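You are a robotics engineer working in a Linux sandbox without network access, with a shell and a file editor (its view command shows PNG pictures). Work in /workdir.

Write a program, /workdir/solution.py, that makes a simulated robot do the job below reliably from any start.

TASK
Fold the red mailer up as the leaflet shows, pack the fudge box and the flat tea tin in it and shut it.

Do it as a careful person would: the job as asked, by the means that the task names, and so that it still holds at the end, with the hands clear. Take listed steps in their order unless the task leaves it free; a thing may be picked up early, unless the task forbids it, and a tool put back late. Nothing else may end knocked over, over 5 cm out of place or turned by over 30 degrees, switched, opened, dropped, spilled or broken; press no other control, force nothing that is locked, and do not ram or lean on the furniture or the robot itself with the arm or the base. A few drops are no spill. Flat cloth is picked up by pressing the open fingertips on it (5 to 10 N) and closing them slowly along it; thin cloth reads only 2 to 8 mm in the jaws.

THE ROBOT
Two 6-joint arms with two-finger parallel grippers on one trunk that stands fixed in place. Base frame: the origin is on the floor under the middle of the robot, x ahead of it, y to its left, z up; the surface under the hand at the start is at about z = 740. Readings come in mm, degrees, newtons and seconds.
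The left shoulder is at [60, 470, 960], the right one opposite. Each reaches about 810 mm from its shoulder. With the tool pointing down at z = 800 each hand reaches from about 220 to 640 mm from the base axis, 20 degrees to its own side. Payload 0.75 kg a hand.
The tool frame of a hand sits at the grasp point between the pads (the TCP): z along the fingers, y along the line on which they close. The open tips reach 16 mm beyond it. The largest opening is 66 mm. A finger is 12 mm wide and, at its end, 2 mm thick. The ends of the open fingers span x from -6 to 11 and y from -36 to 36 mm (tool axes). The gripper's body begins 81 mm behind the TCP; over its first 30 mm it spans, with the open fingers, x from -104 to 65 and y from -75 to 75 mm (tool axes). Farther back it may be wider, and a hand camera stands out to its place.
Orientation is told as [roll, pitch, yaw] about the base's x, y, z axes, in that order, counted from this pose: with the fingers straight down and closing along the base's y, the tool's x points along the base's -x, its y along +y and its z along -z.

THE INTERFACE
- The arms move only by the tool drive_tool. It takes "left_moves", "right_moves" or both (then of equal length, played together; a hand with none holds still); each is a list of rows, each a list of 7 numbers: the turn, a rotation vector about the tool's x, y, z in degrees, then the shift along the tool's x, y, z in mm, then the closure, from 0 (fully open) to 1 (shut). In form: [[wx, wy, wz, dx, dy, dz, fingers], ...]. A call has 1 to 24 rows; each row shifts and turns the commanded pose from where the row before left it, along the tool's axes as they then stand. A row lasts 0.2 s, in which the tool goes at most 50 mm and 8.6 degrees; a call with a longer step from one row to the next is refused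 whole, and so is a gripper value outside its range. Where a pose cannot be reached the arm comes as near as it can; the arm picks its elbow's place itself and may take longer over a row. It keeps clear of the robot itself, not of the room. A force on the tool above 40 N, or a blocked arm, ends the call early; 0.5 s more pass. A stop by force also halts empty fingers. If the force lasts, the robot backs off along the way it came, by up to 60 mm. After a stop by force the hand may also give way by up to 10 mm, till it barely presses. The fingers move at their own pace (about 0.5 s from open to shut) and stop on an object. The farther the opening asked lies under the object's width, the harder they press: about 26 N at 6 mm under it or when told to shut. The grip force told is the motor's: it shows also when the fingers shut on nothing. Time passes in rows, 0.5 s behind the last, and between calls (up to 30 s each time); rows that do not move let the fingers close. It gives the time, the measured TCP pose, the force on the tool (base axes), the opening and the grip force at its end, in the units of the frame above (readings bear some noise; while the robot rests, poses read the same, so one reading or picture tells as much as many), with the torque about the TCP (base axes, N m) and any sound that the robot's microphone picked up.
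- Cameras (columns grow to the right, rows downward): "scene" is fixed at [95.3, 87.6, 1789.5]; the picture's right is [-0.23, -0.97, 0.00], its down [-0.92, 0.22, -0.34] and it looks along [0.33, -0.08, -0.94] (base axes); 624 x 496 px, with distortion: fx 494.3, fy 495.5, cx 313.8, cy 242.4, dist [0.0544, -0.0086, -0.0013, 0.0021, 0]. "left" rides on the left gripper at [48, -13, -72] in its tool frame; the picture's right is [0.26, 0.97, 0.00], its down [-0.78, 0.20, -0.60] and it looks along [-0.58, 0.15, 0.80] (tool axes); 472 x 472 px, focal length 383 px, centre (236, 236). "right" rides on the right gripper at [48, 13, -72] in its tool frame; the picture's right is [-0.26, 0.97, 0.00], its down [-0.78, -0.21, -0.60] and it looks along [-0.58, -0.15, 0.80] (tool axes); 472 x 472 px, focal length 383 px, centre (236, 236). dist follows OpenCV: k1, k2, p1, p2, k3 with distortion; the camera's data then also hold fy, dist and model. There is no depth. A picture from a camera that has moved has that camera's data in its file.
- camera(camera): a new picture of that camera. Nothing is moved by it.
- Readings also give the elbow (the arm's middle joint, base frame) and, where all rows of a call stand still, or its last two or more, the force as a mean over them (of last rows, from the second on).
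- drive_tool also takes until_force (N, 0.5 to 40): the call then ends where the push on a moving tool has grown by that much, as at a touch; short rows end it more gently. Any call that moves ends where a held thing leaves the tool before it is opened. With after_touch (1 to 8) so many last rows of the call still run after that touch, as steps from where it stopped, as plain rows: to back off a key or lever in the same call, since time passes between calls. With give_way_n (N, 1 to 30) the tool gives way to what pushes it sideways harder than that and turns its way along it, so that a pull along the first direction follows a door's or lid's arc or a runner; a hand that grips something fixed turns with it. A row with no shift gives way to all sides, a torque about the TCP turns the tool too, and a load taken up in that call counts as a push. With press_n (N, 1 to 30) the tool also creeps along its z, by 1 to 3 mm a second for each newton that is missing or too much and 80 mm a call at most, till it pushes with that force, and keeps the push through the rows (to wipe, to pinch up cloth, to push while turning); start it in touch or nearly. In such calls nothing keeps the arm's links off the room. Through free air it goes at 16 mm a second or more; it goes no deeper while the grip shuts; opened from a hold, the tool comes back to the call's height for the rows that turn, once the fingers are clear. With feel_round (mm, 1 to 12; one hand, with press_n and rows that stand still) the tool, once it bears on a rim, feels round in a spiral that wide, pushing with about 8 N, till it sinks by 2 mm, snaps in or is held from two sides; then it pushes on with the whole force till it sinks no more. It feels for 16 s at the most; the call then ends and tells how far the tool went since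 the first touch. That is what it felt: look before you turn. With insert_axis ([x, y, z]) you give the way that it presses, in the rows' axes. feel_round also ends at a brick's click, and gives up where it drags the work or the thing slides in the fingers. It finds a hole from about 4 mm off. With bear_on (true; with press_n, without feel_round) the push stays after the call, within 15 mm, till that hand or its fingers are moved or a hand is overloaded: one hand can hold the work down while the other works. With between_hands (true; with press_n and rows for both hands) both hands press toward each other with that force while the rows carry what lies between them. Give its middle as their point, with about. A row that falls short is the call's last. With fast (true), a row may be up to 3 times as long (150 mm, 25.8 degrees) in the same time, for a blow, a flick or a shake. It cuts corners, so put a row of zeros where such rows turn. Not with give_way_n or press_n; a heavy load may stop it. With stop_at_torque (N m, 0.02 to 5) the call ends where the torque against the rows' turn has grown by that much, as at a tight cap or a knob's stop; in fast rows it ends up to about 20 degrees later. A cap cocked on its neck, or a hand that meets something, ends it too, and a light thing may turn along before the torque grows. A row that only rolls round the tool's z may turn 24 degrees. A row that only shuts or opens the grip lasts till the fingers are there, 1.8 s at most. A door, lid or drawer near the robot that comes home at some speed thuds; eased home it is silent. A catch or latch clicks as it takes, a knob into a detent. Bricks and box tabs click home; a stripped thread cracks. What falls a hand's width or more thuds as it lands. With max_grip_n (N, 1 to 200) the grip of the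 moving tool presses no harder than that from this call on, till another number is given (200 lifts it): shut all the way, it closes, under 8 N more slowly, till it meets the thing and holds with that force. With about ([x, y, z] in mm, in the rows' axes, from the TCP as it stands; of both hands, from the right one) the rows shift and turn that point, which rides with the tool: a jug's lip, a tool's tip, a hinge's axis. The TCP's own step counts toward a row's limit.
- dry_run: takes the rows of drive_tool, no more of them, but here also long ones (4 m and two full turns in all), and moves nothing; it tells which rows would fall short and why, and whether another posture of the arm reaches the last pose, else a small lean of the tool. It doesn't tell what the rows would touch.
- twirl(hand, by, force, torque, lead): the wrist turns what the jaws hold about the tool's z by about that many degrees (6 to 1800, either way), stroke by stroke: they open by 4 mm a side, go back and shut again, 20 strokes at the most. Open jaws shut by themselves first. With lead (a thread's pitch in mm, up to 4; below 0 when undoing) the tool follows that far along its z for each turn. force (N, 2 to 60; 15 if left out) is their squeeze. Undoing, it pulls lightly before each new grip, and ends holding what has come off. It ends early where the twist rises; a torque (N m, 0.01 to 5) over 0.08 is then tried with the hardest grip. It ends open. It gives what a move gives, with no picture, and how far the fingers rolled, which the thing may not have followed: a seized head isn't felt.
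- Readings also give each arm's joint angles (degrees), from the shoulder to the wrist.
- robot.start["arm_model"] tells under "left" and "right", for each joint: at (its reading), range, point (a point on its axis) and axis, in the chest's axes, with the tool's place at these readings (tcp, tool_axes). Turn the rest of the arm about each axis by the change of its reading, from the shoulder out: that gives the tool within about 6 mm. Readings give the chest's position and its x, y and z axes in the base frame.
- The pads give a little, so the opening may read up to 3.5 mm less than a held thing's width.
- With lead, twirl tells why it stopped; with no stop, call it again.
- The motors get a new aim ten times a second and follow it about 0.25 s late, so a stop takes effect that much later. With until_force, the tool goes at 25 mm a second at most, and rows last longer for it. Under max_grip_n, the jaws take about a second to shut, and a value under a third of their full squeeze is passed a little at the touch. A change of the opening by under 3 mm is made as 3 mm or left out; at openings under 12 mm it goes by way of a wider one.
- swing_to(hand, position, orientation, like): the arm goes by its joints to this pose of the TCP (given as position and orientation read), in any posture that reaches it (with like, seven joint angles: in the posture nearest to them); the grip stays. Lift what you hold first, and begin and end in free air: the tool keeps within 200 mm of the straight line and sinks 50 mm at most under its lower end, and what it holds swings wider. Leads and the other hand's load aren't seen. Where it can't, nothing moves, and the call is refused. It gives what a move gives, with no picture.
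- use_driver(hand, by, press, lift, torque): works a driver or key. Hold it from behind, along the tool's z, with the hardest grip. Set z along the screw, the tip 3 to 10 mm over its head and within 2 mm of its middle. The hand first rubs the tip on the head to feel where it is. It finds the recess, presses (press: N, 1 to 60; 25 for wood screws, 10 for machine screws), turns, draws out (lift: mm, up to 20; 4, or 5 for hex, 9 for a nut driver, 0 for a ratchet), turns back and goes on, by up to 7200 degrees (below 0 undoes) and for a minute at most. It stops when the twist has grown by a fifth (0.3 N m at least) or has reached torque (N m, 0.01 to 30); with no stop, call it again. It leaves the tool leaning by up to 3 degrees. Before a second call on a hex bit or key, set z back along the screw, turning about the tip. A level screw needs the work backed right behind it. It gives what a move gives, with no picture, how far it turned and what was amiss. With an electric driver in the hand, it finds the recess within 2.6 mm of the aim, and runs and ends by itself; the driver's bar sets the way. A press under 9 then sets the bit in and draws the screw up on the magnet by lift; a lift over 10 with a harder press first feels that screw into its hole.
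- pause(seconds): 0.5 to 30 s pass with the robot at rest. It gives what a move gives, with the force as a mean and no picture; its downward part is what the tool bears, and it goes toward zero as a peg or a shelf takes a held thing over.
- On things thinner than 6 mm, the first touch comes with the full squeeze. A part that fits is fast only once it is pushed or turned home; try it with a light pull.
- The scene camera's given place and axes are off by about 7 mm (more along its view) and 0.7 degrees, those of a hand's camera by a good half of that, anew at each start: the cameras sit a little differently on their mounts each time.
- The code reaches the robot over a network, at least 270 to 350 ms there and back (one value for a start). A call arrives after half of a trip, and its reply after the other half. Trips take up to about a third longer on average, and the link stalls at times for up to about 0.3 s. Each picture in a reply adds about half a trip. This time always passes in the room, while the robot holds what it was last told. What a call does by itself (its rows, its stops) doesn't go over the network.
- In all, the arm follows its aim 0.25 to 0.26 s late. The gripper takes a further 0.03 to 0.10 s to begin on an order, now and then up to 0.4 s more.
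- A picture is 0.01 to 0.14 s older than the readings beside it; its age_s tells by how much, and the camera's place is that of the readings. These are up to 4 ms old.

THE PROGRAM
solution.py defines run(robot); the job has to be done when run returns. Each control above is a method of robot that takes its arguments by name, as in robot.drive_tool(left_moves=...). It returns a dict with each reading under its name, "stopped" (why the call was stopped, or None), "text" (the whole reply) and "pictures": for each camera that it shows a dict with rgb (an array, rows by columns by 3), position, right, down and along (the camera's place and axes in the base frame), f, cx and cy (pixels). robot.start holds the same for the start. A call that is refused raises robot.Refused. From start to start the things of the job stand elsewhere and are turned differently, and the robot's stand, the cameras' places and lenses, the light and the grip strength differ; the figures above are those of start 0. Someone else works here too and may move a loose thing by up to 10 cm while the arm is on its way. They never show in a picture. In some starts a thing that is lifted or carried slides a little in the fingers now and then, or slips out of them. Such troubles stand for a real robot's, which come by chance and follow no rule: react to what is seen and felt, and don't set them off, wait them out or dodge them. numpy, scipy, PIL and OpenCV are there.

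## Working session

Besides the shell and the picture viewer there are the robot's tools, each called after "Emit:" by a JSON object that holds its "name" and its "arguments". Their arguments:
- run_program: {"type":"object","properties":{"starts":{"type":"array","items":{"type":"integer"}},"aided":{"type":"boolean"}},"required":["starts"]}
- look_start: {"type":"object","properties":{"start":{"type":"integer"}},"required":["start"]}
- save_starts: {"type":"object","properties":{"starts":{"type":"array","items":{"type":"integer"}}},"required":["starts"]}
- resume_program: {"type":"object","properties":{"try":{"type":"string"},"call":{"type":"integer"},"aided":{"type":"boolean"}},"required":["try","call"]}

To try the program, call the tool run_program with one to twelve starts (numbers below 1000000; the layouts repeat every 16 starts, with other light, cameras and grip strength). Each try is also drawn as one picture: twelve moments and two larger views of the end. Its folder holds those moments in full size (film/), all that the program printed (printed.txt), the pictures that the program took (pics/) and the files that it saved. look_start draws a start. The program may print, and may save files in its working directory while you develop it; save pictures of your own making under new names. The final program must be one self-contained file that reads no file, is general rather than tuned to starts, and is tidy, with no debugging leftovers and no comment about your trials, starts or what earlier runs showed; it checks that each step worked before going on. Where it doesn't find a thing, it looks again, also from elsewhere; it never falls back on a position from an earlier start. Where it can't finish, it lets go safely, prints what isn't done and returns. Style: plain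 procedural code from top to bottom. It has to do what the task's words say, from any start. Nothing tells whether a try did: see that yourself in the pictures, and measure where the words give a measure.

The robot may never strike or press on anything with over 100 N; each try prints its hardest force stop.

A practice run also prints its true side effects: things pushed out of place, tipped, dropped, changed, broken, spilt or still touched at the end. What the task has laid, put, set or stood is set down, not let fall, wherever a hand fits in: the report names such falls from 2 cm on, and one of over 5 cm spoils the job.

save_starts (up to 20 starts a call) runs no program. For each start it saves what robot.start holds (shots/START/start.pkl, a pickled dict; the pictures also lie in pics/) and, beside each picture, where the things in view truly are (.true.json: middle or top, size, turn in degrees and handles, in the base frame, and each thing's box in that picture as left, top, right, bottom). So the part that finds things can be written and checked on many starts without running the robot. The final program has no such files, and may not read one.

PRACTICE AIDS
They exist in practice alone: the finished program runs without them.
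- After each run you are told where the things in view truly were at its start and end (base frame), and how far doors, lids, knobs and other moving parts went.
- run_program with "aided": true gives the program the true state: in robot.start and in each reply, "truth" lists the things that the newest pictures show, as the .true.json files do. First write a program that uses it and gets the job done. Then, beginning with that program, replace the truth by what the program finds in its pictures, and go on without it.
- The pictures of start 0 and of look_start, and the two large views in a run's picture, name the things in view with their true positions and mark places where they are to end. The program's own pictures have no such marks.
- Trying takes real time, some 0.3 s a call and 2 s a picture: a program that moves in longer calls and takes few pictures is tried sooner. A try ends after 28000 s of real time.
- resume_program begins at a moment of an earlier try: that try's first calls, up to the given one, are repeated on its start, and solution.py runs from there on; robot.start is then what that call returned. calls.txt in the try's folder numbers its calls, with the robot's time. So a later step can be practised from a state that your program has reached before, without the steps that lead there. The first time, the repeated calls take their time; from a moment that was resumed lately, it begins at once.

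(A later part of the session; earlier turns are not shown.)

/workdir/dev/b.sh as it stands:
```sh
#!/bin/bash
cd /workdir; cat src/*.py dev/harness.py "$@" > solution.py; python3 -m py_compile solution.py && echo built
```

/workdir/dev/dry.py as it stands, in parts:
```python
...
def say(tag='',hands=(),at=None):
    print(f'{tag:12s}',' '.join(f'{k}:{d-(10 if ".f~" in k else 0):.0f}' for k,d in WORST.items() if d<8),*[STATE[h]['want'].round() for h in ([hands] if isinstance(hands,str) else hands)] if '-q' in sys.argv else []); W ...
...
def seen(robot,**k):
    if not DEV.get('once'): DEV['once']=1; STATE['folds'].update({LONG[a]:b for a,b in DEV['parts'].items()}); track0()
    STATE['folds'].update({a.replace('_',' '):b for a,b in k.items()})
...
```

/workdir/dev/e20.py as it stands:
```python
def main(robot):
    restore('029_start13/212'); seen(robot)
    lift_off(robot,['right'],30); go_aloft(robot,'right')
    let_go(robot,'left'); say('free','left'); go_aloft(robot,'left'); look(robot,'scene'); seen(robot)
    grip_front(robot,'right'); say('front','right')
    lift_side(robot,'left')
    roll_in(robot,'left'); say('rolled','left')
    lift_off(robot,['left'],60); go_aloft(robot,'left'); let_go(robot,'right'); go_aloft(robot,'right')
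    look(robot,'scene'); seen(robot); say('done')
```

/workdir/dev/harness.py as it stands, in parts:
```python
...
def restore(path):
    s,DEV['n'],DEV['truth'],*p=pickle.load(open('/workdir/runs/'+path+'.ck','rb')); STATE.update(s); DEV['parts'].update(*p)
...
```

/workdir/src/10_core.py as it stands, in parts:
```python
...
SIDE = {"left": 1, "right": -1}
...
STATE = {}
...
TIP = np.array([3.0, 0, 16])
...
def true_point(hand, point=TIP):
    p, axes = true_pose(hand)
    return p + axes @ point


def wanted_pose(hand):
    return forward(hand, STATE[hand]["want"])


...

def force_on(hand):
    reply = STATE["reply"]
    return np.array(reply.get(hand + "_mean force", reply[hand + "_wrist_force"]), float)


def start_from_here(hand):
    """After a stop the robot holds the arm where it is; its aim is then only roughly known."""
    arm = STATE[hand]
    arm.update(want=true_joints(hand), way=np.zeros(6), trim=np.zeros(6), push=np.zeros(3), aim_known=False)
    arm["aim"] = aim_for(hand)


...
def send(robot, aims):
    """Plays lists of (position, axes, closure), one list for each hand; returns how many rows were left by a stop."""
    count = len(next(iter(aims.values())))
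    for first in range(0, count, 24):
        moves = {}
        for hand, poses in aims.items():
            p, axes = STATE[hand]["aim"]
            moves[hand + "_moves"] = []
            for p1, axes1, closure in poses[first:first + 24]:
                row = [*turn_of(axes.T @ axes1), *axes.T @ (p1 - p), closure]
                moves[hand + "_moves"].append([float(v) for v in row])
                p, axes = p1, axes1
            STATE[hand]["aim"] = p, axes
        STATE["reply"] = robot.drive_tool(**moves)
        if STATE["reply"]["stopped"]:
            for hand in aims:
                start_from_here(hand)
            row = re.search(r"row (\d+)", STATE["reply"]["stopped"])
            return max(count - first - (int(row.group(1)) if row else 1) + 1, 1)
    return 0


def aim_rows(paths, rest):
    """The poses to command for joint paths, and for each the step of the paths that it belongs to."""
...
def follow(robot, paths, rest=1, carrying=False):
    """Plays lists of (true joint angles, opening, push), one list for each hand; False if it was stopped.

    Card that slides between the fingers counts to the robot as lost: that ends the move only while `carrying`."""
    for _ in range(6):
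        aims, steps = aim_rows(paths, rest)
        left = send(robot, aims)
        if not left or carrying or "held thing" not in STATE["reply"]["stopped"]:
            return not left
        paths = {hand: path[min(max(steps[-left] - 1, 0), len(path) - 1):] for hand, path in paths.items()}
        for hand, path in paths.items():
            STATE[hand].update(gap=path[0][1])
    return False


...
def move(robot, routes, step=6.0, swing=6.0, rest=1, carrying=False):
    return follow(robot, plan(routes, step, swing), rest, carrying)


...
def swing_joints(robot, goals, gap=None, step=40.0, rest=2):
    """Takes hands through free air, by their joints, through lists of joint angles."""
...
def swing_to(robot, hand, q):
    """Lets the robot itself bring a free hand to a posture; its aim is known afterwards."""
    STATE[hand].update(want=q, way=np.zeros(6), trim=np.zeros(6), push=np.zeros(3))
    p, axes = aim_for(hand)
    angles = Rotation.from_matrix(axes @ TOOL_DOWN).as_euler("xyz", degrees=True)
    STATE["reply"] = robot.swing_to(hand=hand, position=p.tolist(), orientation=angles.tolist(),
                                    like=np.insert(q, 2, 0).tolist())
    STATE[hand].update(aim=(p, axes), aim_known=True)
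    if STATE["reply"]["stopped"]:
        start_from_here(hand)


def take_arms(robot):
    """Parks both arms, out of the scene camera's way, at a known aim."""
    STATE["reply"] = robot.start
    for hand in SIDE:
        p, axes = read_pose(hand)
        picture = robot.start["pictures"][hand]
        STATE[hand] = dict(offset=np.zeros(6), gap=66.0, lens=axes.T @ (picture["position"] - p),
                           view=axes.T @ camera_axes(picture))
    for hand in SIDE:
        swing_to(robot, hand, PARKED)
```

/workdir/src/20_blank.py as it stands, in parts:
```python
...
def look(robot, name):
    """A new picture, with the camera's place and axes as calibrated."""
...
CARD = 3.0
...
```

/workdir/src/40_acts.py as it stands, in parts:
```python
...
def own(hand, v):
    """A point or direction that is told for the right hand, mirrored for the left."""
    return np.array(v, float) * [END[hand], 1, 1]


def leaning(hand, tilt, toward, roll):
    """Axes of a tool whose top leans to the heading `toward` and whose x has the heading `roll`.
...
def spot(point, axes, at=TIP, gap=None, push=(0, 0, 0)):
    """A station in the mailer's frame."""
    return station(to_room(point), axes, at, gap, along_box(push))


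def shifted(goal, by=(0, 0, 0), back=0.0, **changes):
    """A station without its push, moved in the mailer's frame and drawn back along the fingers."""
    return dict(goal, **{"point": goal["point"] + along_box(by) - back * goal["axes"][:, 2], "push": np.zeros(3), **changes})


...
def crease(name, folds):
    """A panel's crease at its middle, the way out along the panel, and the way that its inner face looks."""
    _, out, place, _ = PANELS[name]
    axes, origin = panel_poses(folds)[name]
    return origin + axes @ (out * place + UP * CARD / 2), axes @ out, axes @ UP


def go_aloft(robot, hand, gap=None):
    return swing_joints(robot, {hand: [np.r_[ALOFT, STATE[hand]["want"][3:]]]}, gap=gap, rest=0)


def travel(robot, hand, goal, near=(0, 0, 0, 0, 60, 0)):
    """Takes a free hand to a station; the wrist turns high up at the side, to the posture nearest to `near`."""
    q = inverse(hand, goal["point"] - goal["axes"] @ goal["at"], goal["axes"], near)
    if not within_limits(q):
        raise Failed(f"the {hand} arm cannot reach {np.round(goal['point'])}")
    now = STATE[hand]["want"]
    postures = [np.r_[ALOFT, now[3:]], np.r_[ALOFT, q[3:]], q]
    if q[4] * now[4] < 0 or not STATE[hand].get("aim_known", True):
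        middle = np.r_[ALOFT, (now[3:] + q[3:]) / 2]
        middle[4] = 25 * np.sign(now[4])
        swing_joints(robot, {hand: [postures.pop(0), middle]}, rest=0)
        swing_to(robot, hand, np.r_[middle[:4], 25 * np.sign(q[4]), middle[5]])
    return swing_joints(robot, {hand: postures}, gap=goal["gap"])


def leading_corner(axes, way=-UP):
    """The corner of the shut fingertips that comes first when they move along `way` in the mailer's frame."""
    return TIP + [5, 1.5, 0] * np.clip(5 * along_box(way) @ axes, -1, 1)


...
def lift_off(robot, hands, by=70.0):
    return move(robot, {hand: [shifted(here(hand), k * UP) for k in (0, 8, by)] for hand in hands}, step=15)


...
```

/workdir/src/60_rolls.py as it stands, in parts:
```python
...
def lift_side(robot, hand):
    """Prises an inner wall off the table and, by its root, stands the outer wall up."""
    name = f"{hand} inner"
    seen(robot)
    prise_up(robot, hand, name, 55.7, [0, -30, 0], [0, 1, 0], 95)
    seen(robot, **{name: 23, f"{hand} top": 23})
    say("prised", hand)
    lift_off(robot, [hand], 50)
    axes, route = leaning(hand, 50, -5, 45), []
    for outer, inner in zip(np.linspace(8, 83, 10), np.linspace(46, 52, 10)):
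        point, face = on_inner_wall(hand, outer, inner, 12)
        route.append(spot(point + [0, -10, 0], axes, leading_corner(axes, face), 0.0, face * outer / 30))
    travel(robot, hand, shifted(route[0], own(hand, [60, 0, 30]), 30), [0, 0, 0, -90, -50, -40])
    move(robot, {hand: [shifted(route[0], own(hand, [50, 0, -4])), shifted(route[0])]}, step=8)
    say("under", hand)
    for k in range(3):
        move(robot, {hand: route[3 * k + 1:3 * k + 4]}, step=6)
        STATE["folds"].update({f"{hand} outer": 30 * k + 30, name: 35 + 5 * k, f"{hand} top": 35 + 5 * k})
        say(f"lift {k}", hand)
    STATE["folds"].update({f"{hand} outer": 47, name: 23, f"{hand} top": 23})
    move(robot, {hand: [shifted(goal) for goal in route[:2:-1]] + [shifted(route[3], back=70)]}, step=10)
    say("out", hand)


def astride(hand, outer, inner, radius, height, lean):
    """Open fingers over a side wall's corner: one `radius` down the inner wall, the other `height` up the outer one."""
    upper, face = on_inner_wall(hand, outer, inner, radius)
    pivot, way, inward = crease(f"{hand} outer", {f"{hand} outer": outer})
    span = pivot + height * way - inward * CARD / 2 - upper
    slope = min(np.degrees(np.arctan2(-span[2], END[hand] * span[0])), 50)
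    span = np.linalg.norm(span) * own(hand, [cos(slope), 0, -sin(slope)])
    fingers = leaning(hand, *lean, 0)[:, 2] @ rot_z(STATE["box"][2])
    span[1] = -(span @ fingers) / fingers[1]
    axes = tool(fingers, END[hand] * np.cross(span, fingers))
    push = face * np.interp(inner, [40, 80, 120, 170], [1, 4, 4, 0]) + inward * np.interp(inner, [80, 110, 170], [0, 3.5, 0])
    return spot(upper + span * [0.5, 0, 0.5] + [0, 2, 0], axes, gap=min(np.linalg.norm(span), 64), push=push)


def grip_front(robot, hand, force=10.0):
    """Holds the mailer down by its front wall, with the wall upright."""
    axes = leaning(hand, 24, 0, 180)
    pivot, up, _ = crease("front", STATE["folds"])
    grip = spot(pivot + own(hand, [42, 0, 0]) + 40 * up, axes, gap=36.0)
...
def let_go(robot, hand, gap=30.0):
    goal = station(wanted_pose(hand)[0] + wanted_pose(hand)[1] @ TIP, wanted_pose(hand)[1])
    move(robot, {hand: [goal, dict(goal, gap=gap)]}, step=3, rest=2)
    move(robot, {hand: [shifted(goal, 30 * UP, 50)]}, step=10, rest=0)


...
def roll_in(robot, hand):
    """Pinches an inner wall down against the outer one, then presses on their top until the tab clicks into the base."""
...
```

Emit:
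{"name": "resume_program", "arguments": {"try": "029_start13", "call": 212, "aided": true}}

```text
start 13: the program ran to its end; ended at 720 s after 49 calls; force stops 0; side effects: none; picture: runs/030_start13/film.png
truly, at the start (base frame, mm): red mailer middle [330.0, -1.0, 741.0], turned -79.0 degrees; fudge box middle [269.0, 352.0, 748.0], turned 148.0 degrees; red mailer inside top [334.0, 0.0, 743.0], turned -79.0 degrees; flat tea tin middle [351.0, -321.0, 748.0], turned 112.0 degrees; red mailer left back ear middle [387.0, 120.0, 741.0], turned to 0.0 degrees (shut 90.0, open 0.0); red mailer left lid wing middle [468.0, 126.0, 741.0], turned to 0.0 degrees (shut 90.0, open 0.0); red mailer left inner wall middle [295.0, 177.0, 741.0], turned to -0.0 degrees (shut 90.0, open 0.0); red mailer right outer wall middle [353.0, -116.0, 741.0], turned to -0.0 degrees (shut 90.0, open 0.0); red mailer left wall top middle [301.0, 146.0, 741.0], turned to -0.0 degrees (shut 90.0, open 0.0); red mailer right wall top middle [360.0, -148.0, 741.0], turned to -0.0 degrees (shut 90.0, open 0.0); red mailer right front ear middle [274.0, -122.0, 741.0], turned to -0.0 degrees (shut 90.0, open 0.0); red mailer right inner wall middle [366.0, -179.0, 741.0], turned to -0.0 degrees (shut 90.0, open 0.0); red mailer left outer wall middle [308.0, 114.0, 741.0], turned to -0.0 degrees (shut 90.0, open 0.0); red mailer right back ear middle [429.0, -91.0, 741.0], turned to 0.0 degrees (shut 90.0, open 0.0); red mailer front wall middle [252.0, -17.0, 741.0], turned to 0.0 degrees (shut 90.0, open 0.0); red mailer back wall middle [410.0, 15.0, 741.0], turned to -0.0 degrees (shut 90.0, open 0.0)
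truly, at the end (base frame, mm): red mailer middle [380.0, -9.0, 741.0], turned -90.0 degrees; fudge box middle [269.0, 352.0, 748.0], turned 148.0 degrees; red mailer inside top [384.0, -9.0, 743.0], turned -90.0 degrees; flat tea tin middle [351.0, -321.0, 748.0], turned 112.0 degrees; red mailer right lid wing middle [433.0, -107.0, 850.0], turned to 0.9 degrees (shut 90.0, open 0.0); red mailer tuck flap middle [434.0, -9.0, 925.0], turned to 0.0 degrees (shut 90.0, open 0.0); red mailer right wall top middle [380.0, -95.0, 799.0], turned to 94.0 degrees (shut 90.0, open 0.0); red mailer lid middle [433.0, -9.0, 849.0], turned to 0.3 degrees (shut 90.0, open 0.0); red mailer right outer wall middle [380.0, -98.0, 771.0], turned to 89.5 degrees (shut 90.0, open 0.0); red mailer right inner wall middle [380.0, -91.0, 771.0], turned to 85.3 degrees (shut 90.0, open 0.0); red mailer left lid wing middle [433.0, 89.0, 850.0], turned to 0.1 degrees (shut 90.0, open 0.0); red mailer left inner wall middle [379.0, 172.0, 742.0], turned to -0.0 degrees (shut 90.0, open 0.0); red mailer back wall middle [432.0, -9.0, 771.0], turned to 88.8 degrees (shut 90.0, open 0.0); red mailer left wall top middle [379.0, 140.0, 742.0], turned to 0.1 degrees (shut 90.0, open 0.0); red mailer front wall middle [328.0, -10.0, 770.0], turned to 89.6 degrees (shut 90.0, open 0.0); red mailer left back ear middle [409.0, 77.0, 770.0], turned to 85.3 degrees (shut 90.0, open 0.0)
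truly, parts that move: red mailer left back ear turns from 90 (shut) to 0 (open) degrees: 0 at the start, 0 to 90.4 on the way, 85.3 at the end; red mailer left lid wing turns from 90 (shut) to 0 (open) degrees: 0 at the start, 0 to 0.1 on the way, 0.1 at the end; red mailer left inner wall turns from 90 (shut) to 0 (open) degrees: -0 at the start, -0 to -0 on the way, -0 at the end; red mailer right outer wall turns from 90 (shut) to 0 (open) degrees: -0 at the start, -0 to 90.4 on the way, 89.5 at the end; red mailer left wall top turns from 90 (shut) to 0 (open) degrees: -0 at the start, -0 to 0.1 on the way, 0.1 at the end; red mailer right wall top turns from 90 (shut) to 0 (open) degrees: -0 at the start, -0 to 94.3 on the way, 94 at the end; red mailer right front ear turns from 90 (shut) to 0 (open) degrees: -0 at the start, -0 to 90 on the way, 89.4 at the end; red mailer right inner wall turns from 90 (shut) to 0 (open) degrees: -0 at the start, -0 to 102.6 on the way, 85.3 at the end
 box 380 -9 742 yaw -90 tilt 0
[238] lift 1 l:[-117.6   -8.9   65.5] e[ 0.9 -1.5 -0.5] F[ 0.  0. -2.] | B=89 F=90 Lbe=85 Lfe=87 Rfe=89 Rin=85 Rout=90 Rtop=94 box 380 -9 742 yaw -90 tilt 0
[239] lift 2 l:[-83.3 -13.5  70.3] e[-0.  -3.8 -4.6] F[-1. -2.  1.] | B=89 F=90 Lbe=85 Lfe=87 Rfe=89 Rin=85 Rout=90 Rtop=94 box 380 -9 742 yaw -90 tilt 0
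[240] out l:[-199.2  -14.3   90.4] e[-0.6 -2.3 -2.5] F[ 1.  2. -2.] | B=89 F=90 Rfe=89 Rin=85 Rout=90 Rtop=94 box 380 -9 742 yaw -90 tilt 0
[244] at l:[-148.     0.7   64.7] e[ 0.4 -1.3  0.9] F[-1. -1.  1.] | B=89 F=90 Lbe=85 Lfe=87 Rfe=89 Rin=85 Rout=90 Rtop=94 box 380 -9 742 yaw -90 tilt 0
[245] roll 60 gap 63.5/63 l:[-106.3   -0.1   65.9] e[ 1.5 -2.1 -2.2] F[-3. -1.  0.] | B=89 F=90 Lbe=85 Lfe=87 Rfe=89 Rin=85 Rout=90 Rtop=94 box 380 -9 742 yaw -90 tilt 0
[246] roll 85 gap 50.5/51 l:[-78.7  -2.4  49.2] e[-1.6 -4.4 -7.6] F[-2. -1.  1.] | B=89 F=90 Lbe=85 Lfe=87 Rfe=89 Rin=85 Rout=90 Rtop=94 box 380 -9 742 yaw -90 tilt 0
[247] roll 106 gap 44.5/43 l:[-71.6  -2.6  41.7] e[ 0.6 -4.6 -6.3] F[-3. -1.  1.] | B=89 F=90 Lbe=85 Lfe=87 Rfe=89 Rin=85 Rout=90 Rtop=94 box 380 -9 742 yaw -90 tilt 0
[248] roll 140 gap 38.5/37 l:[-74.2   0.8  24.3] e[-2.9 -1.2 -3.4] F[-3. -1.  1.] | B=89 F=90 Lbe=85 Lfe=87 Rfe=89 Rin=85 Rout=90 Rtop=94 box 380 -9 742 yaw -90 tilt 0
[249] roll 158 gap 27.5/27 l:[-76.9   1.6  15.6] e[-1.1 -0.4 -0.7] F[-3. -2.  1.] | B=89 F=90 Lbe=85 Lfe=87 Rfe=89 Rin=85 Rout=90 Rtop=94 box 380 -9 742 yaw -90 tilt 0
[250] roll 172 gap 17.0/16 l:[-81.    4.2  17.9] e[0.5 2.2 3.3] F[5. 3. 0.] | B=89 F=90 Lbe=88 Lfe=87 Rfe=89 Rin=85 Rout=90 Rtop=94 box 380 -9 742 yaw -90 tilt 0
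[251] roll 180 gap 9.0/10 l:[-84.6   2.6  16.2] e[0.1 0.6 1.9] F[ 4.  3. -0.] | B=89 F=90 Lbe=88 Lfe=87 Rfe=89 Rin=85 Rout=90 Rtop=94 box 380 -9 742 yaw -90 tilt 0
[252] shut 2.5 l:[-85.1   3.   16.4] e[-0.3  1.   2.2] F[ 1.  1. -0.] | B=89 F=90 Lbe=90 Lfe=89 Rfe=89 Rin=85 Rout=90 Rtop=94 box 380 -9 742 yaw -90 tilt 0
[253] above l:[-83.1   3.7  75. ] e[-0.9 -0.9 -3.1] F[1. 0. 0.] | B=89 F=90 Lbe=85 Lfe=87 Rfe=89 Rin=85 Rout=90 Rtop=94 box 380 -9 742 yaw -90 tilt 0
[254] pressed l:[-89.5  -0.3  51.5] e[ -7.3  -4.9 -12.5] F[0. 0. 1.] | B=89 F=90 Lbe=85 Lfe=87 Rfe=89 Rin=85 Rout=90 Rtop=94 box 380 -9 742 yaw -90 tilt 0
[255] rolled l:[-84.1   4.6  75.6] e[-1.8  0.1 -2.4] F[-1.  0. -2.] | B=89 F=90 Lbe=85 Lfe=87 Rfe=89 Rin=85 Rout=90 Rtop=94 box 380 -9 742 yaw -90 tilt 0
[261] done | B=89 F=90 Rfe=89 Rin=85 Rout=90 Rtop=94 box 380 -9 741 yaw -90 tilt 0
```

```bash
cd /workdir; head -14 runs/030_start13/printed.txt | cut -c1-200
```

```text
[216] free l:[-61.8 -48.5 137.6] e[ 4.   3.6 20.4] F[ 3.  2. -1.] | B=88 F=89 Lbe=85 Rfe=89 Rin=85 Rtop=94 box 380 -11 741 yaw -90 tilt 0
[224] front r:[ 42.6 -53.1  40. ] e[ 0.6 -1.6 -1.5] F[ 1.  0. 16.] | B=89 F=89 Lbe=85 Lfe=87 Rfe=89 Rin=85 Rout=90 Rtop=94 box 380 -10 742 yaw -90 tilt 0
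[229] edge l:[-188.6  -25.4   16.8] e[20.1  4.6 16.8] F[-3. -2.  0.] | B=89 F=90 Lbe=85 Lfe=87 Rfe=89 Rin=85 Rout=90 Rtop=94 box 380 -9 742 yaw -90 tilt 0
[230] top l:[-135.5  -27.6   74.2] e[ 3.7  2.4 10.4] F[-3. -2.  1.] | B=89 F=90 Lbe=85 Lfe=87 Rfe=89 Rin=85 Rout=90 Rtop=94 box 380 -9 742 yaw -90 tilt 0
[231] prised l:[-107.4  -25.7  102.8] e[ 7.1  4.3 20. ] F[ 0. -0. -2.] | B=89 F=90 Lbe=85 Lfe=87 Rfe=89 Rin=85 Rout=90 Rtop=94 box 380 -9 742 yaw -90 tilt 0
[236] under l:[-162.2   -8.2   18.1] e[-0.5 -0.8 -1.8] F[-1. -1.  2.] | B=89 F=90 Lbe=85 Lfe=87 Rfe=89 Rin=85 Rout=90 Rtop=94 box 380 -9 742 yaw -90 tilt 0
[237] lift 0 l:[-143.9   -8.6   48. ] e[ 1.4 -1.2  0.1] F[-0. -0. -3.] | B=89 F=90 Lbe=85 Lfe=87 Rfe=89 Rin=85 Rout=90 Rtop=94 box 380 -9 742 yaw -90 tilt 0
[238] lift 1 l:[-117.6   -8.9   65.5] e[ 0.9 -1.5 -0.5] F[ 0.  0. -2.] | B=89 F=90 Lbe=85 Lfe=87 Rfe=89 Rin=85 Rout=90 Rtop=94 box 380 -9 742 yaw -90 tilt 0
[239] lift 2 l:[-83.3 -13.5  70.3] e[-0.  -3.8 -4.6] F[-1. -2.  1.] | B=89 F=90 Lbe=85 Lfe=87 Rfe=89 Rin=85 Rout=90 Rtop=94 box 380 -9 742 yaw -90 tilt 0
[240] out l:[-199.2  -14.3   90.4] e[-0.6 -2.3 -2.5] F[ 1.  2. -2.] | B=89 F=90 Rfe=89 Rin=85 Rout=90 Rtop=94 box 380 -9 742 yaw -90 tilt 0
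[244] at l:[-148.     0.7   64.7] e[ 0.4 -1.3  0.9] F[-1. -1.  1.] | B=89 F=90 Lbe=85 Lfe=87 Rfe=89 Rin=85 Rout=90 Rtop=94 box 380 -9 742 yaw -90 tilt 0
[245] roll 60 gap 63.5/63 l:[-106.3   -0.1   65.9] e[ 1.5 -2.1 -2.2] F[-3. -1.  0.] | B=89 F=90 Lbe=85 Lfe=87 Rfe=89 Rin=85 Rout=90 Rtop=94 box 380 -9 742 yaw -90 tilt 0
[246] roll 85 gap 50.5/51 l:[-78.7  -2.4  49.2] e[-1.6 -4.4 -7.6] F[-2. -1.  1.] | B=89 F=90 Lbe=85 Lfe=87 Rfe=89 Rin=85 Rout=90 Rtop=94 box 380 -9 742 yaw -90 tilt 0
[247] roll 106 gap 44.5/43 l:[-71.6  -2.6  41.7] e[ 0.6 -4.6 -6.3] F[-3. -1.  1.] | B=89 F=90 Lbe=85 Lfe=87 Rfe=89 Rin=85 Rout=90 Rtop=94 box 380 -9 742 yaw -90 tilt 0
```

```bash
cd /workdir; python3 - <<'E'
s=open('src/10_core.py').read()
s=s.replace('''            for hand in aims:
                start_from_here(hand)
            row =''','''            for hand in SIDE:
                start_from_here(hand)
            row =''')
s=s.replace('''        aims, steps = aim_rows(paths, rest)
        left = send(robot, aims)
''','''        holding = {hand: [(STATE[hand]["want"], STATE[hand]["gap"], STATE[hand]["push"])] for hand in SIDE
                   if hand not in paths and STATE[hand]["push"].any()}
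        aims, steps = aim_rows(paths, rest)
        left = send(robot, aims)
''')
s=s.replace('''        for hand, path in paths.items():
            STATE[hand].update(gap=path[0][1])
    return False''','''        paths.update(holding)
        for hand, path in paths.items():
            STATE[hand]["gap"] = path[0][1]
    return False''')
s=s.replace('''    STATE[hand].update(aim=(p, axes), aim_known=True)
    if STATE["reply"]["stopped"]:
        start_from_here(hand)''','''    STATE[hand]["aim"] = p, axes
    if STATE["reply"]["stopped"]:
        for hand in SIDE:
            start_from_here(hand)''')
s=s.replace('''"""After a stop the robot holds the arm where it is; its aim is then only roughly known."""''','''"""After a stop the robot holds both arms where they are."""''')
s=s.replace(''', push=np.zeros(3), aim_known=False)''',''', push=np.zeros(3))''')
s=s.replace('''def force_on(hand):''','''def lag(hand):
    """How far the fingertips are from where they are wanted."""
    p, axes = wanted_pose(hand)
    return true_point(hand) - p - axes @ TIP


def force_on(hand):''')
open('src/10_core.py','w').write(s)
s=open('src/40_acts.py').read()
s=s.replace('''    if q[4] * now[4] < 0 or not STATE[hand].get("aim_known", True):''','''    if q[4] * now[4] < 0:''')
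s=s.replace('''    return swing_joints(robot, {hand: postures}, gap=goal["gap"])
''','''    swing_joints(robot, {hand: postures}, gap=goal["gap"])
    if np.linalg.norm(lag(hand)) > 7:
        print("resync", hand, lag(hand))
        swing_to(robot, hand, q)
''')
open('src/40_acts.py','w').write(s)
E
sed -i "s/restore('029_start13\/212'); seen(robot)/restore('029_start13\/212'); seen(robot); start_from_here('left')/" dev/e20.py; dev/b.sh dev/e20.py
```

```text
built
```

Emit:
{"name": "resume_program", "arguments": {"try": "029_start13", "call": 212, "aided": true}}

```text
start 13: the program ran to its end; ended at 723 s after 48 calls; force stops 0; side effects: none; picture: runs/031_start13/film.png
truly, at the start (base frame, mm): red mailer middle [330.0, -1.0, 741.0], turned -79.0 degrees; fudge box middle [269.0, 352.0, 748.0], turned 148.0 degrees; red mailer inside top [334.0, 0.0, 743.0], turned -79.0 degrees; flat tea tin middle [351.0, -321.0, 748.0], turned 112.0 degrees; red mailer left back ear middle [387.0, 120.0, 741.0], turned to 0.0 degrees (shut 90.0, open 0.0); red mailer left lid wing middle [468.0, 126.0, 741.0], turned to 0.0 degrees (shut 90.0, open 0.0); red mailer left inner wall middle [295.0, 177.0, 741.0], turned to -0.0 degrees (shut 90.0, open 0.0); red mailer right outer wall middle [353.0, -116.0, 741.0], turned to -0.0 degrees (shut 90.0, open 0.0); red mailer left wall top middle [301.0, 146.0, 741.0], turned to -0.0 degrees (shut 90.0, open 0.0); red mailer right wall top middle [360.0, -148.0, 741.0], turned to -0.0 degrees (shut 90.0, open 0.0); red mailer right front ear middle [274.0, -122.0, 741.0], turned to -0.0 degrees (shut 90.0, open 0.0); red mailer right inner wall middle [366.0, -179.0, 741.0], turned to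 -0.0 degrees (shut 90.0, open 0.0); red mailer left outer wall middle [308.0, 114.0, 741.0], turned to -0.0 degrees (shut 90.0, open 0.0); red mailer right back ear middle [429.0, -91.0, 741.0], turned to 0.0 degrees (shut 90.0, open 0.0); red mailer front wall middle [252.0, -17.0, 741.0], turned to 0.0 degrees (shut 90.0, open 0.0); red mailer back wall middle [410.0, 15.0, 741.0], turned to -0.0 degrees (shut 90.0, open 0.0)
truly, at the end (base frame, mm): red mailer middle [377.0, -9.0, 741.0], turned -91.0 degrees; fudge box middle [269.0, 352.0, 748.0], turned 148.0 degrees; red mailer inside top [381.0, -9.0, 743.0], turned -91.0 degrees; flat tea tin middle [351.0, -321.0, 748.0], turned 112.0 degrees; red mailer right lid wing middle [429.0, -108.0, 850.0], turned to 0.9 degrees (shut 90.0, open 0.0); red mailer tuck flap middle [431.0, -10.0, 925.0], turned to 0.0 degrees (shut 90.0, open 0.0); red mailer right wall top middle [376.0, -95.0, 799.0], turned to 94.0 degrees (shut 90.0, open 0.0); red mailer lid middle [430.0, -10.0, 849.0], turned to 0.3 degrees (shut 90.0, open 0.0); red mailer right outer wall middle [376.0, -98.0, 771.0], turned to 89.5 degrees (shut 90.0, open 0.0); red mailer right inner wall middle [376.0, -91.0, 771.0], turned to 85.3 degrees (shut 90.0, open 0.0); red mailer left lid wing middle [431.0, 88.0, 850.0], turned to 0.1 degrees (shut 90.0, open 0.0); red mailer back wall middle [429.0, -10.0, 771.0], turned to 89.0 degrees (shut 90.0, open 0.0); red mailer left inner wall middle [378.0, 93.0, 803.0], turned to 75.5 degrees (shut 90.0, open 0.0); red mailer left outer wall middle [378.0, 98.0, 763.0], turned to 48.5 degrees (shut 90.0, open 0.0); red mailer front wall middle [325.0, -9.0, 770.0], turned to 90.0 degrees (shut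 90.0, open 0.0); red mailer left back ear middle [407.0, 77.0, 769.0], turned to 85.1 degrees (shut 90.0, open 0.0)
truly, parts that move: red mailer left back ear turns from 90 (shut) to 0 (open) degrees: 0 at the start, 0 to 90.2 on the way, 85.1 at the end; red mailer left lid wing turns from 90 (shut) to 0 (open) degrees: 0 at the start, 0 to 0.1 on the way, 0.1 at the end; red mailer left inner wall turns from 90 (shut) to 0 (open) degrees: -0 at the start, -0 to 137.9 on the way, 75.5 at the end; red mailer right outer wall turns from 90 (shut) to 0 (open) degrees: -0 at the start, -0 to 89.5 on the way, 89.5 at the end; red mailer left wall top turns from 90 (shut) to 0 (open) degrees: -0 at the start, -0 to 59.4 on the way, 31.9 at the end; red mailer right wall top turns from 90 (shut) to 0 (open) degrees: -0 at the start, -0 to 94.3 on the way, 94 at the end; red mailer right front ear turns from 90 (shut) to 0 (open) degrees: -0 at the start, -0 to -0 on the way, -0 at the end; red mailer right inner wall turns from 90 (shut) to 0 (open) degrees: -0 at the start, -0 to 85.3 on the way, 85.3 at the end
 Rtop=94 box 377 -9 742 yaw -91 tilt 0
[239] out l:[-199.4  -13.3   90.7] e[-0.7 -1.3 -2.2] F[ 2.  3. -2.] | B=89 F=90 Lin=37 Lout=44 Ltop=5 Rbe=89 Rin=85 Rout=90 Rtop=94 box 377 -9 742 yaw -91 tilt 0
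[243] at l:[-147.9    0.8   64.5] e[ 0.4 -1.2  0.6] F[-2. -2.  1.] | B=89 F=90 Lbe=86 Lfe=87 Lin=42 Lout=53 Ltop=6 Rbe=89 Rin=85 Rout=90 Rtop=94 box 377 -9 742 yaw -91 tilt 0
[244] roll 60 gap 63.5/63 l:[-106.6    0.9   66.4] e[ 1.1 -1.1 -1.7] F[-4. -1.  2.] | B=89 F=90 Lbe=88 Lfe=89 Lin=43 Lout=80 Ltop=6 Rbe=89 Rin=85 Rout=90 Rtop=94 box 377 -9 742 yaw -91 tilt 0
[245] roll 85 gap 51.0/51 l:[-80.1   0.7  52.4] e[-3.  -1.3 -4.4] F[-3.  1.  4.] | B=89 F=90 Lbe=90 Lfe=90 Lin=79 Lout=90 Ltop=16 Rbe=89 Rin=85 Rout=90 Rtop=94 box 377 -9 741 yaw -91 tilt 0
[246] roll 106 gap 42.5/43 l:[-71.2  -1.8  44.2] e[ 1.1 -3.8 -3.7] F[-3. -0.  2.] | B=89 F=90 Lbe=90 Lfe=90 Lin=104 Lout=90 Ltop=14 Rbe=89 Rin=85 Rout=90 Rtop=94 box 377 -9 741 yaw -91 tilt 0
[247] roll 140 gap 38.5/37 l:[-72.7   0.8  26.4] e[-1.4 -1.2 -1.3] F[-3. -1.  3.] | B=89 F=90 Lbe=89 Lfe=89 Lin=131 Lout=88 Ltop=13 Rbe=89 Rin=85 Rout=90 Rtop=94 box 377 -9 741 yaw -91 tilt 0
[248] roll 158 gap 28.0/27 l:[-75.6   2.6  20.4] e[0.2 0.6 4.1] F[-4. -3.  5.] | B=89 F=90 Lbe=90 Lfe=90 Lin=138 Lout=90 Ltop=17 Rbe=89 Rin=85 Rout=90 Rtop=94 box 377 -9 741 yaw -91 tilt 0
[249] roll 172 gap 19.5/16 l:[-80.3   2.8  19.1] e[1.2 0.8 4.6] F[4. 2. 2.] | B=89 F=90 Lbe=90 Lfe=90 Lin=130 Lout=90 Ltop=37 Rbe=89 Rin=85 Rout=90 Rtop=94 box 377 -10 742 yaw -91 tilt 0
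[250] roll 180 gap 12.0/10 l:[-83.5   2.7  18.2] e[1.2 0.7 4. ] F[ 1.  3. -0.] | B=89 F=90 Lbe=90 Lfe=90 Lin=124 Lout=90 Ltop=52 Rbe=89 Rin=85 Rout=90 Rtop=94 box 377 -10 741 yaw -91 tilt 0
[251] shut 9.5 l:[-84.7   2.7  18.5] e[0.1 0.7 4.2] F[ 2.  2. -1.] | B=89 F=90 Lbe=90 Lfe=90 Lin=120 Lout=90 Ltop=59 Rbe=89 Rin=85 Rout=90 Rtop=94 box 377 -10 742 yaw -91 tilt 0
[252] above l:[-84.4   3.2  75.3] e[-2.2 -1.3 -2.8] F[-0. -1.  0.] | F=90 Lbe=86 Lfe=87 Lin=76 Lout=52 Ltop=32 Rbe=89 Rin=85 Rout=90 Rtop=94 box 377 -9 742 yaw -91 tilt 0
[253] pressed l:[-84.9   3.2  62.3] e[-2.7 -1.4 -1.8] F[ 2. -1. 11.] | F=90 Lbe=85 Lfe=87 Lin=88 Lout=48 Ltop=34 Rbe=89 Rin=85 Rout=90 Rtop=94 box 377 -9 741 yaw -91 tilt 0
[254] rolled l:[-83.7   3.6  75.6] e[-1.4 -1.  -2.4] F[ 0.  0. -2.] | F=90 Lbe=85 Lfe=87 Lin=76 Lout=48 Ltop=32 Rbe=89 Rin=85 Rout=90 Rtop=94 box 377 -9 741 yaw -91 tilt 0
[260] done | B=89 F=90 Lin=76 Lout=48 Rbe=89 Rin=85 Rout=90 Rtop=94 box 377 -9 741 yaw -91 tilt 0
```

```bash
cd /workdir; head -12 runs/031_start13/printed.txt | cut -c1-200; cat runs/025_start13/printed.txt | cut -c1-200 | head -12
```

```text
[216] free l:[-68.7 -52.4 111. ] e[-3.3  0.5 -4.2] F[ 3.  2. -2.] | B=88 F=89 Lbe=85 Rin=85 Rout=90 Rtop=94 box 378 -9 741 yaw -91 tilt 0
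[223] front r:[ 42.8 -54.   36.7] e[ 0.8 -2.5 -4.8] F[ 0.  0. 15.] | B=89 F=90 Lbe=85 Lfe=87 Rbe=89 Rin=85 Rout=90 Rtop=94 box 376 -9 742 yaw -90 tilt 0
[228] edge l:[-207.2  -31.8    0.4] e[ 1.5 -1.8  0.4] F[-13.  -8.  12.] | B=89 F=90 Lbe=85 Lfe=87 Rbe=89 Rin=85 Rout=90 Rtop=94 box 376 -9 742 yaw -90 tilt 0
[229] top l:[-149.6  -32.4   53.5] e[ -8.1  -2.4 -10.5] F[-5. -3.  1.] | B=89 F=90 Lbe=85 Lfe=87 Lin=74 Lout=5 Ltop=15 Rbe=89 Rin=85 Rout=90 Rtop=94 box 377 -9 742 yaw -91 tilt 0
[230] prised l:[-120.1  -32.2   78. ] e[-2.7 -0.1 -4.9] F[-0. -0. -3.] | B=89 F=90 Lbe=85 Lfe=87 Lin=68 Lout=18 Ltop=13 Rbe=89 Rin=85 Rout=90 Rtop=94 box 377 -9 742 yaw -91 tilt 0
[235] under l:[-163.4   -7.6   17.9] e[-1.7 -0.3 -2. ] F[-2. -2.  2.] | B=89 F=90 Lbe=85 Lfe=87 Lin=50 Lout=8 Ltop=8 Rbe=89 Rin=85 Rout=90 Rtop=94 box 377 -9 742 yaw -91 tilt 0
[236] lift 0 l:[-145.8   -8.3   47.6] e[-0.5 -0.9 -0.3] F[-2. -1. -3.] | B=89 F=90 Lbe=85 Lfe=87 Lin=48 Lout=34 Ltop=8 Rbe=89 Rin=85 Rout=90 Rtop=94 box 377 -9 742 yaw -91 tilt 0
[237] lift 1 l:[-118.4   -8.4   65.2] e[ 0.1 -1.  -0.8] F[-1. -0. -2.] | B=89 F=90 Lbe=86 Lfe=87 Lin=48 Lout=60 Ltop=8 Rbe=89 Rin=85 Rout=90 Rtop=94 box 377 -9 742 yaw -91 tilt 0
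[238] lift 2 l:[-84.3 -10.2  72.3] e[-1.  -0.6 -2.5] F[-3. -0.  3.] | B=89 F=90 Lbe=89 Lfe=89 Lin=39 Lout=89 Ltop=7 Rbe=89 Rin=85 Rout=90 Rtop=94 box 377 -9 742 yaw -91 tilt 0
[239] out l:[-199.4  -13.3   90.7] e[-0.7 -1.3 -2.2] F[ 2.  3. -2.] | B=89 F=90 Lin=37 Lout=44 Ltop=5 Rbe=89 Rin=85 Rout=90 Rtop=94 box 377 -9 742 yaw -91 tilt 0
[243] at l:[-147.9    0.8   64.5] e[ 0.4 -1.2  0.6] F[-2. -2.  1.] | B=89 F=90 Lbe=86 Lfe=87 Lin=42 Lout=53 Ltop=6 Rbe=89 Rin=85 Rout=90 Rtop=94 box 377 -9 742 yaw -91 tilt 0
[244] roll 60 gap 63.5/63 l:[-106.6    0.9   66.4] e[ 1.1 -1.1 -1.7] F[-4. -1.  2.] | B=89 F=90 Lbe=88 Lfe=89 Lin=43 Lout=80 Ltop=6 Rbe=89 Rin=85 Rout=90 Rtop=94 box 377 -9 742 yaw -91 tilt 0
[157] hold l:[-22.7  -3.1   3.2] e[-2.1 -2.5 -0.7] F[-3.  1. 26.] | B=77 F=80 Lbe=85 Lfe=87 Rbe=86 Rfe=81 box 379 -6 741 yaw -90 tilt 0
[160] edge r:[206.9 -24.5   1.1] e[-1.8 -0.5  1.1] F[12. -6. 10.] | B=77 F=80 Lbe=85 Lfe=87 Rbe=86 Rfe=81 box 379 -6 741 yaw -90 tilt 0
[161] top r:[152.3 -26.7  52.2] e[ 7.3 -2.7 -9.9] F[ 4. -2.  1.] | B=77 F=80 Lbe=85 Lfe=87 Rbe=86 Rfe=81 Rin=15 Rout=8 Rtop=62 box 379 -6 741 yaw -90 tilt 0
[162] prised r:[123.8 -24.6  79.5] e[ 3.  -0.4 -1.4] F[ 2.  0. -2.] | B=77 F=80 Lbe=85 Lfe=87 Rbe=86 Rfe=81 Rin=10 Rout=24 Rtop=53 box 379 -6 741 yaw -90 tilt 0
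[167] under r:[163.9  -7.7   8.7] e[ 1.5 -0.4 -2.4] F[ 2. -2.  2.] | B=77 F=80 Lbe=85 Lfe=87 Rbe=86 Rfe=81 Rin=6 Rout=12 Rtop=38 box 379 -6 741 yaw -90 tilt 0
[168] lift 0 r:[143.   -6.   47.3] e[-0.2  1.4  1.3] F[ 2. -1. -2.] | B=77 F=80 Lbe=85 Lfe=87 Rbe=86 Rfe=81 Rin=7 Rout=35 Rtop=41 box 379 -6 741 yaw -90 tilt 0
[169] lift 1 r:[105.7 -10.5  67.9] e[ 1.   0.1 -1.8] F[ 1.  1. -1.] | B=77 F=80 Lbe=85 Lfe=87 Rbe=86 Rfe=84 Rin=7 Rout=70 Rtop=41 box 379 -6 741 yaw -90 tilt 0
[170] lift 2 r:[ 70.1 -11.9  66.4] e[ 4.   0.8 -2.4] F[ 6. -2.  8.] | B=75 F=76 Lbe=85 Lfe=87 Rbe=140 Rfe=145 Rin=5 Rout=100 Rtop=53 box 379 -6 741 yaw -90 tilt 0
[171] out r:[196.4 -13.1  90.9] e[-0.3 -1.  -0. ] F[-1.  3. -2.] | B=72 F=73 Lbe=85 Lfe=87 Rbe=86 Rfe=88 Rin=5 Rout=50 Rtop=29 box 379 -6 741 yaw -90 tilt 0
[174] done | B=72 F=73 Lfe=87 Rbe=86 Rfe=88 Rin=5 Rout=50 Rtop=29 box 379 -6 741 yaw -90 tilt 0
```

```bash
cd /workdir; python3 - <<'E'
s=open('src/60_rolls.py').read()
old=s[s.index('    lift_off(robot, [hand], 50)\n    axes, route'):s.index('def astride(')]
new='''    lift_off(robot, [hand], 50)
    stand_side(robot, hand)


# Rows of the outer wall's, the wall top's and the inner wall's angle, and the push towards the outer wall's crease.
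STAND_WAY = [(8, 22, 24, 0), (35, 22, 26, 0), (60, 22, 28, 0), (68, 25, 42, 7), (72, 35, 50, 14), (74, 60, 50, 18), (76, 85, 40, 20)]


def at_root(hand, outer, top, inner, force):
    """The shut fingertips on the outside of an inner wall, close to its crease."""
    name, axes = f"{hand} inner", leaning(hand, 50, -5, 45)
    folds = {f"{hand} outer": outer, f"{hand} top": top, name: inner}
    (pivot, way, face), (_, up, inward) = crease(name, folds), crease(f"{hand} outer", folds)
    point = pivot + 8 * way - face * CARD / 2 + [0, -10, 0]
    return spot(point, axes, leading_corner(axes, face), 0.0, inward * min(outer / 30, 2) - force * up)


def stand_side(robot, hand):
    """Stands an outer wall up by the inner wall's root, and bears on that so that the wall top's own crease gives."""
    rows = np.vstack([np.linspace(a, b, 3, endpoint=False) for a, b in zip(STAND_WAY, STAND_WAY[1:])] + [STAND_WAY[-1]])
    route = [at_root(hand, *row) for row in rows]
    travel(robot, hand, shifted(route[0], own(hand, [60, 0, 30]), 30), [0, 0, 0, -90, -50, -40])
    move(robot, {hand: [shifted(route[0], own(hand, [50, 0, -4])), shifted(route[0])]}, step=8)
    say("under", hand)
    for k in range(6):
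        move(robot, {hand: route[3 * k + 1:3 * k + 4]}, step=6)
        STATE["folds"].update(zip((f"{hand} outer", f"{hand} top", f"{hand} inner"), STAND_WAY[k + 1]))
        say(f"lift {k}", hand, route[3 * k + 3]["at"])
    STATE["folds"].update({f"{hand} outer": 40, f"{hand} inner": 23, f"{hand} top": 45})
    back = [at_root(hand, *row, 0) for row in ((76, 85, 40), (72, 40, 25), (50, 30, 20), (30, 25, 20))]
    move(robot, {hand: [shifted(goal) for goal in back] + [shifted(back[-1], back=70)]}, step=10)
    say("out", hand)


'''
s=s.replace(old,new)
open('src/60_rolls.py','w').write(s)
E
cat > dev/e21.py <<'E'
def main(robot):
    restore('031_start13/230'); seen(robot)
    lift_off(robot,['left'],50)
    stand_side(robot,'left')
    roll_in(robot,'left'); say('rolled','left')
    lift_off(robot,['left'],60); go_aloft(robot,'left'); let_go(robot,'right'); go_aloft(robot,'right')
    look(robot,'scene'); seen(robot); say('done')
E
python3 dev/dry.py dev/e21.py | head -9; dev/b.sh dev/e21.py
```

```text
under        
lift 0       
lift 1       l.f~left inner:-8
lift 2       l.f~left inner:-4
lift 3       l.f~left inner:-2
lift 4       l.f~left inner:-3
lift 5       l.f~left inner:-2
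out          l.f~left inner:-9
at           
built
```

Emit:
{"name": "resume_program", "arguments": {"try": "031_start13", "call": 230, "aided": true}}

```text
start 13: the program ran to its end; ended at 724 s after 33 calls; force stops 0; side effects: none; picture: runs/032_start13/film.png
truly, at the start (base frame, mm): red mailer middle [330.0, -1.0, 741.0], turned -79.0 degrees; fudge box middle [269.0, 352.0, 748.0], turned 148.0 degrees; red mailer inside top [334.0, 0.0, 743.0], turned -79.0 degrees; flat tea tin middle [351.0, -321.0, 748.0], turned 112.0 degrees; red mailer left back ear middle [387.0, 120.0, 741.0], turned to 0.0 degrees (shut 90.0, open 0.0); red mailer left lid wing middle [468.0, 126.0, 741.0], turned to 0.0 degrees (shut 90.0, open 0.0); red mailer left inner wall middle [295.0, 177.0, 741.0], turned to -0.0 degrees (shut 90.0, open 0.0); red mailer right outer wall middle [353.0, -116.0, 741.0], turned to -0.0 degrees (shut 90.0, open 0.0); red mailer left wall top middle [301.0, 146.0, 741.0], turned to -0.0 degrees (shut 90.0, open 0.0); red mailer right wall top middle [360.0, -148.0, 741.0], turned to -0.0 degrees (shut 90.0, open 0.0); red mailer right front ear middle [274.0, -122.0, 741.0], turned to -0.0 degrees (shut 90.0, open 0.0); red mailer right inner wall middle [366.0, -179.0, 741.0], turned to -0.0 degrees (shut 90.0, open 0.0); red mailer left outer wall middle [308.0, 114.0, 741.0], turned to -0.0 degrees (shut 90.0, open 0.0); red mailer right back ear middle [429.0, -91.0, 741.0], turned to 0.0 degrees (shut 90.0, open 0.0); red mailer front wall middle [252.0, -17.0, 741.0], turned to 0.0 degrees (shut 90.0, open 0.0); red mailer back wall middle [410.0, 15.0, 741.0], turned to -0.0 degrees (shut 90.0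, open 0.0)
truly, at the end (base frame, mm): red mailer middle [376.0, -9.0, 741.0], turned -90.0 degrees; fudge box middle [269.0, 352.0, 748.0], turned 148.0 degrees; red mailer inside top [380.0, -9.0, 743.0], turned -90.0 degrees; flat tea tin middle [351.0, -321.0, 748.0], turned 112.0 degrees; red mailer right lid wing middle [429.0, -107.0, 850.0], turned to 0.9 degrees (shut 90.0, open 0.0); red mailer tuck flap middle [430.0, -9.0, 925.0], turned to 0.0 degrees (shut 90.0, open 0.0); red mailer right wall top middle [376.0, -94.0, 799.0], turned to 94.0 degrees (shut 90.0, open 0.0); red mailer lid middle [430.0, -9.0, 849.0], turned to 0.3 degrees (shut 90.0, open 0.0); red mailer right outer wall middle [376.0, -98.0, 771.0], turned to 89.5 degrees (shut 90.0, open 0.0); red mailer right inner wall middle [376.0, -90.0, 771.0], turned to 85.3 degrees (shut 90.0, open 0.0); red mailer left lid wing middle [430.0, 89.0, 850.0], turned to 0.1 degrees (shut 90.0, open 0.0); red mailer back wall middle [428.0, -9.0, 771.0], turned to 89.0 degrees (shut 90.0, open 0.0); red mailer left inner wall middle [377.0, 94.0, 806.0], turned to 73.1 degrees (shut 90.0, open 0.0); red mailer front wall middle [325.0, -9.0, 770.0], turned to 90.0 degrees (shut 90.0, open 0.0); red mailer left outer wall middle [377.0, 98.0, 764.0], turned to 49.0 degrees (shut 90.0, open 0.0); red mailer left back ear middle [406.0, 78.0, 769.0], turned to 85.3 degrees (shut 90.0, open 0.0)
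truly, parts that move: red mailer left back ear turns from 90 (shut) to 0 (open) degrees: 0 at the start, 0 to 90.2 on the way, 85.3 at the end; red mailer left lid wing turns from 90 (shut) to 0 (open) degrees: 0 at the start, 0 to 0.1 on the way, 0.1 at the end; red mailer left inner wall turns from 90 (shut) to 0 (open) degrees: -0 at the start, -0 to 134.1 on the way, 73.1 at the end; red mailer right outer wall turns from 90 (shut) to 0 (open) degrees: -0 at the start, -0 to 89.5 on the way, 89.5 at the end; red mailer left wall top turns from 90 (shut) to 0 (open) degrees: -0 at the start, -0 to 58.1 on the way, 28.5 at the end; red mailer right wall top turns from 90 (shut) to 0 (open) degrees: -0 at the start, -0 to 94.3 on the way, 94 at the end; red mailer right front ear turns from 90 (shut) to 0 (open) degrees: -0 at the start, -0 to -0 on the way, -0 at the end; red mailer right inner wall turns from 90 (shut) to 0 (open) degrees: -0 at the start, -0 to 85.3 on the way, 85.3 at the end
] | B=89 F=90 Lbe=90 Lin=45 Lout=90 Ltop=27 Rbe=89 Rin=85 Rout=90 Rtop=94 box 377 -9 741 yaw -91 tilt 0
[242] out l:[-202.   -12.5   84.1] e[ 0.4 -0.4 -0.9] F[ 2.  2. -2.] | B=89 F=90 Lin=37 Lout=49 Ltop=13 Rbe=89 Rin=85 Rout=90 Rtop=94 box 377 -9 741 yaw -91 tilt 0
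[246] at l:[-147.1    1.2   62.2] e[ 1.2 -0.8 -1.7] F[-3. -1.  2.] | B=89 F=90 Lbe=85 Lin=38 Lout=51 Ltop=13 Rbe=89 Rin=85 Rout=90 Rtop=94 box 377 -9 742 yaw -91 tilt 0
[247] roll 60 gap 63.5/63 l:[-107.5   -0.5   64.7] e[ 0.2 -2.5 -3.4] F[-3. -2.  1.] | B=89 F=90 Lbe=88 Lin=40 Lout=78 Ltop=14 Rbe=89 Rin=85 Rout=90 Rtop=94 box 377 -9 742 yaw -91 tilt 0
[248] roll 85 gap 51.0/51 l:[-79.   -0.3  51.7] e[-2.  -2.3 -5.1] F[-3. -0.  3.] | B=89 F=90 Lbe=90 Lin=69 Lout=90 Ltop=28 Rbe=89 Rin=85 Rout=90 Rtop=94 box 377 -9 742 yaw -91 tilt 0
[249] roll 106 gap 42.5/43 l:[-71.3  -1.1  44.6] e[ 1.  -3.1 -3.3] F[-3. -2.  3.] | B=89 F=90 Lbe=90 Lin=89 Lout=90 Ltop=29 Rbe=89 Rin=85 Rout=90 Rtop=94 box 377 -9 741 yaw -91 tilt 0
[250] roll 140 gap 37.0/37 l:[-72.5   1.   26.3] e[-1.3 -1.  -1.4] F[-3. -2.  2.] | B=89 F=90 Lbe=89 Lin=119 Lout=88 Ltop=26 Rbe=89 Rin=85 Rout=90 Rtop=94 box 377 -9 741 yaw -91 tilt 0
[251] roll 158 gap 25.5/27 l:[-76.7   3.2  18.1] e[-0.9  1.2  1.8] F[-2. -2.  3.] | B=89 F=90 Lbe=90 Lin=134 Lout=90 Ltop=25 Rbe=89 Rin=85 Rout=90 Rtop=94 box 377 -10 741 yaw -91 tilt 0
[252] roll 172 gap 18.0/16 l:[-81.    2.8  17.7] e[0.5 0.8 3.1] F[4. 3. 1.] | B=89 F=90 Lbe=90 Lin=128 Lout=90 Ltop=42 Rbe=89 Rin=85 Rout=90 Rtop=94 box 377 -10 743 yaw -91 tilt 1
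[253] roll 180 gap 12.0/10 l:[-84.    2.4  16.5] e[0.7 0.4 2.3] F[4. 2. 0.] | B=89 F=90 Lbe=90 Lin=124 Lout=90 Ltop=52 Rbe=89 Rin=85 Rout=90 Rtop=94 box 377 -9 742 yaw -90 tilt 1
[254] shut 9.5 l:[-85.2   2.5  16.3] e[-0.4  0.5  2. ] F[ 4.  2. -0.] | B=89 F=90 Lbe=90 Lin=121 Lout=90 Ltop=58 Rbe=89 Rin=85 Rout=90 Rtop=94 box 377 -9 742 yaw -90 tilt 0
[255] above l:[-84.6   4.9  74.4] e[-2.3  0.3 -3.6] F[ 1. -0.  1.] | B=89 F=90 Lbe=86 Lin=77 Lout=53 Ltop=29 Rbe=89 Rin=85 Rout=90 Rtop=94 box 376 -9 742 yaw -90 tilt 0
[256] pressed l:[-85.9   4.2  62.1] e[-3.6 -0.4 -1.9] F[ 1. -1. 13.] | B=89 F=90 Lbe=85 Lin=89 Lout=48 Ltop=32 Rbe=89 Rin=85 Rout=90 Rtop=94 box 376 -9 741 yaw -90 tilt 0
[257] rolled l:[-83.9   4.8  75.8] e[-1.7  0.2 -2.3] F[ 0.  1. -2.] | B=89 F=90 Lbe=85 Lin=77 Lout=50 Ltop=30 Rbe=89 Rin=85 Rout=90 Rtop=94 box 376 -9 741 yaw -90 tilt 0
[263] done | B=89 F=90 Lin=73 Lout=49 Rbe=89 Rin=85 Rout=90 Rtop=94 box 376 -9 741 yaw -90 tilt 0
```

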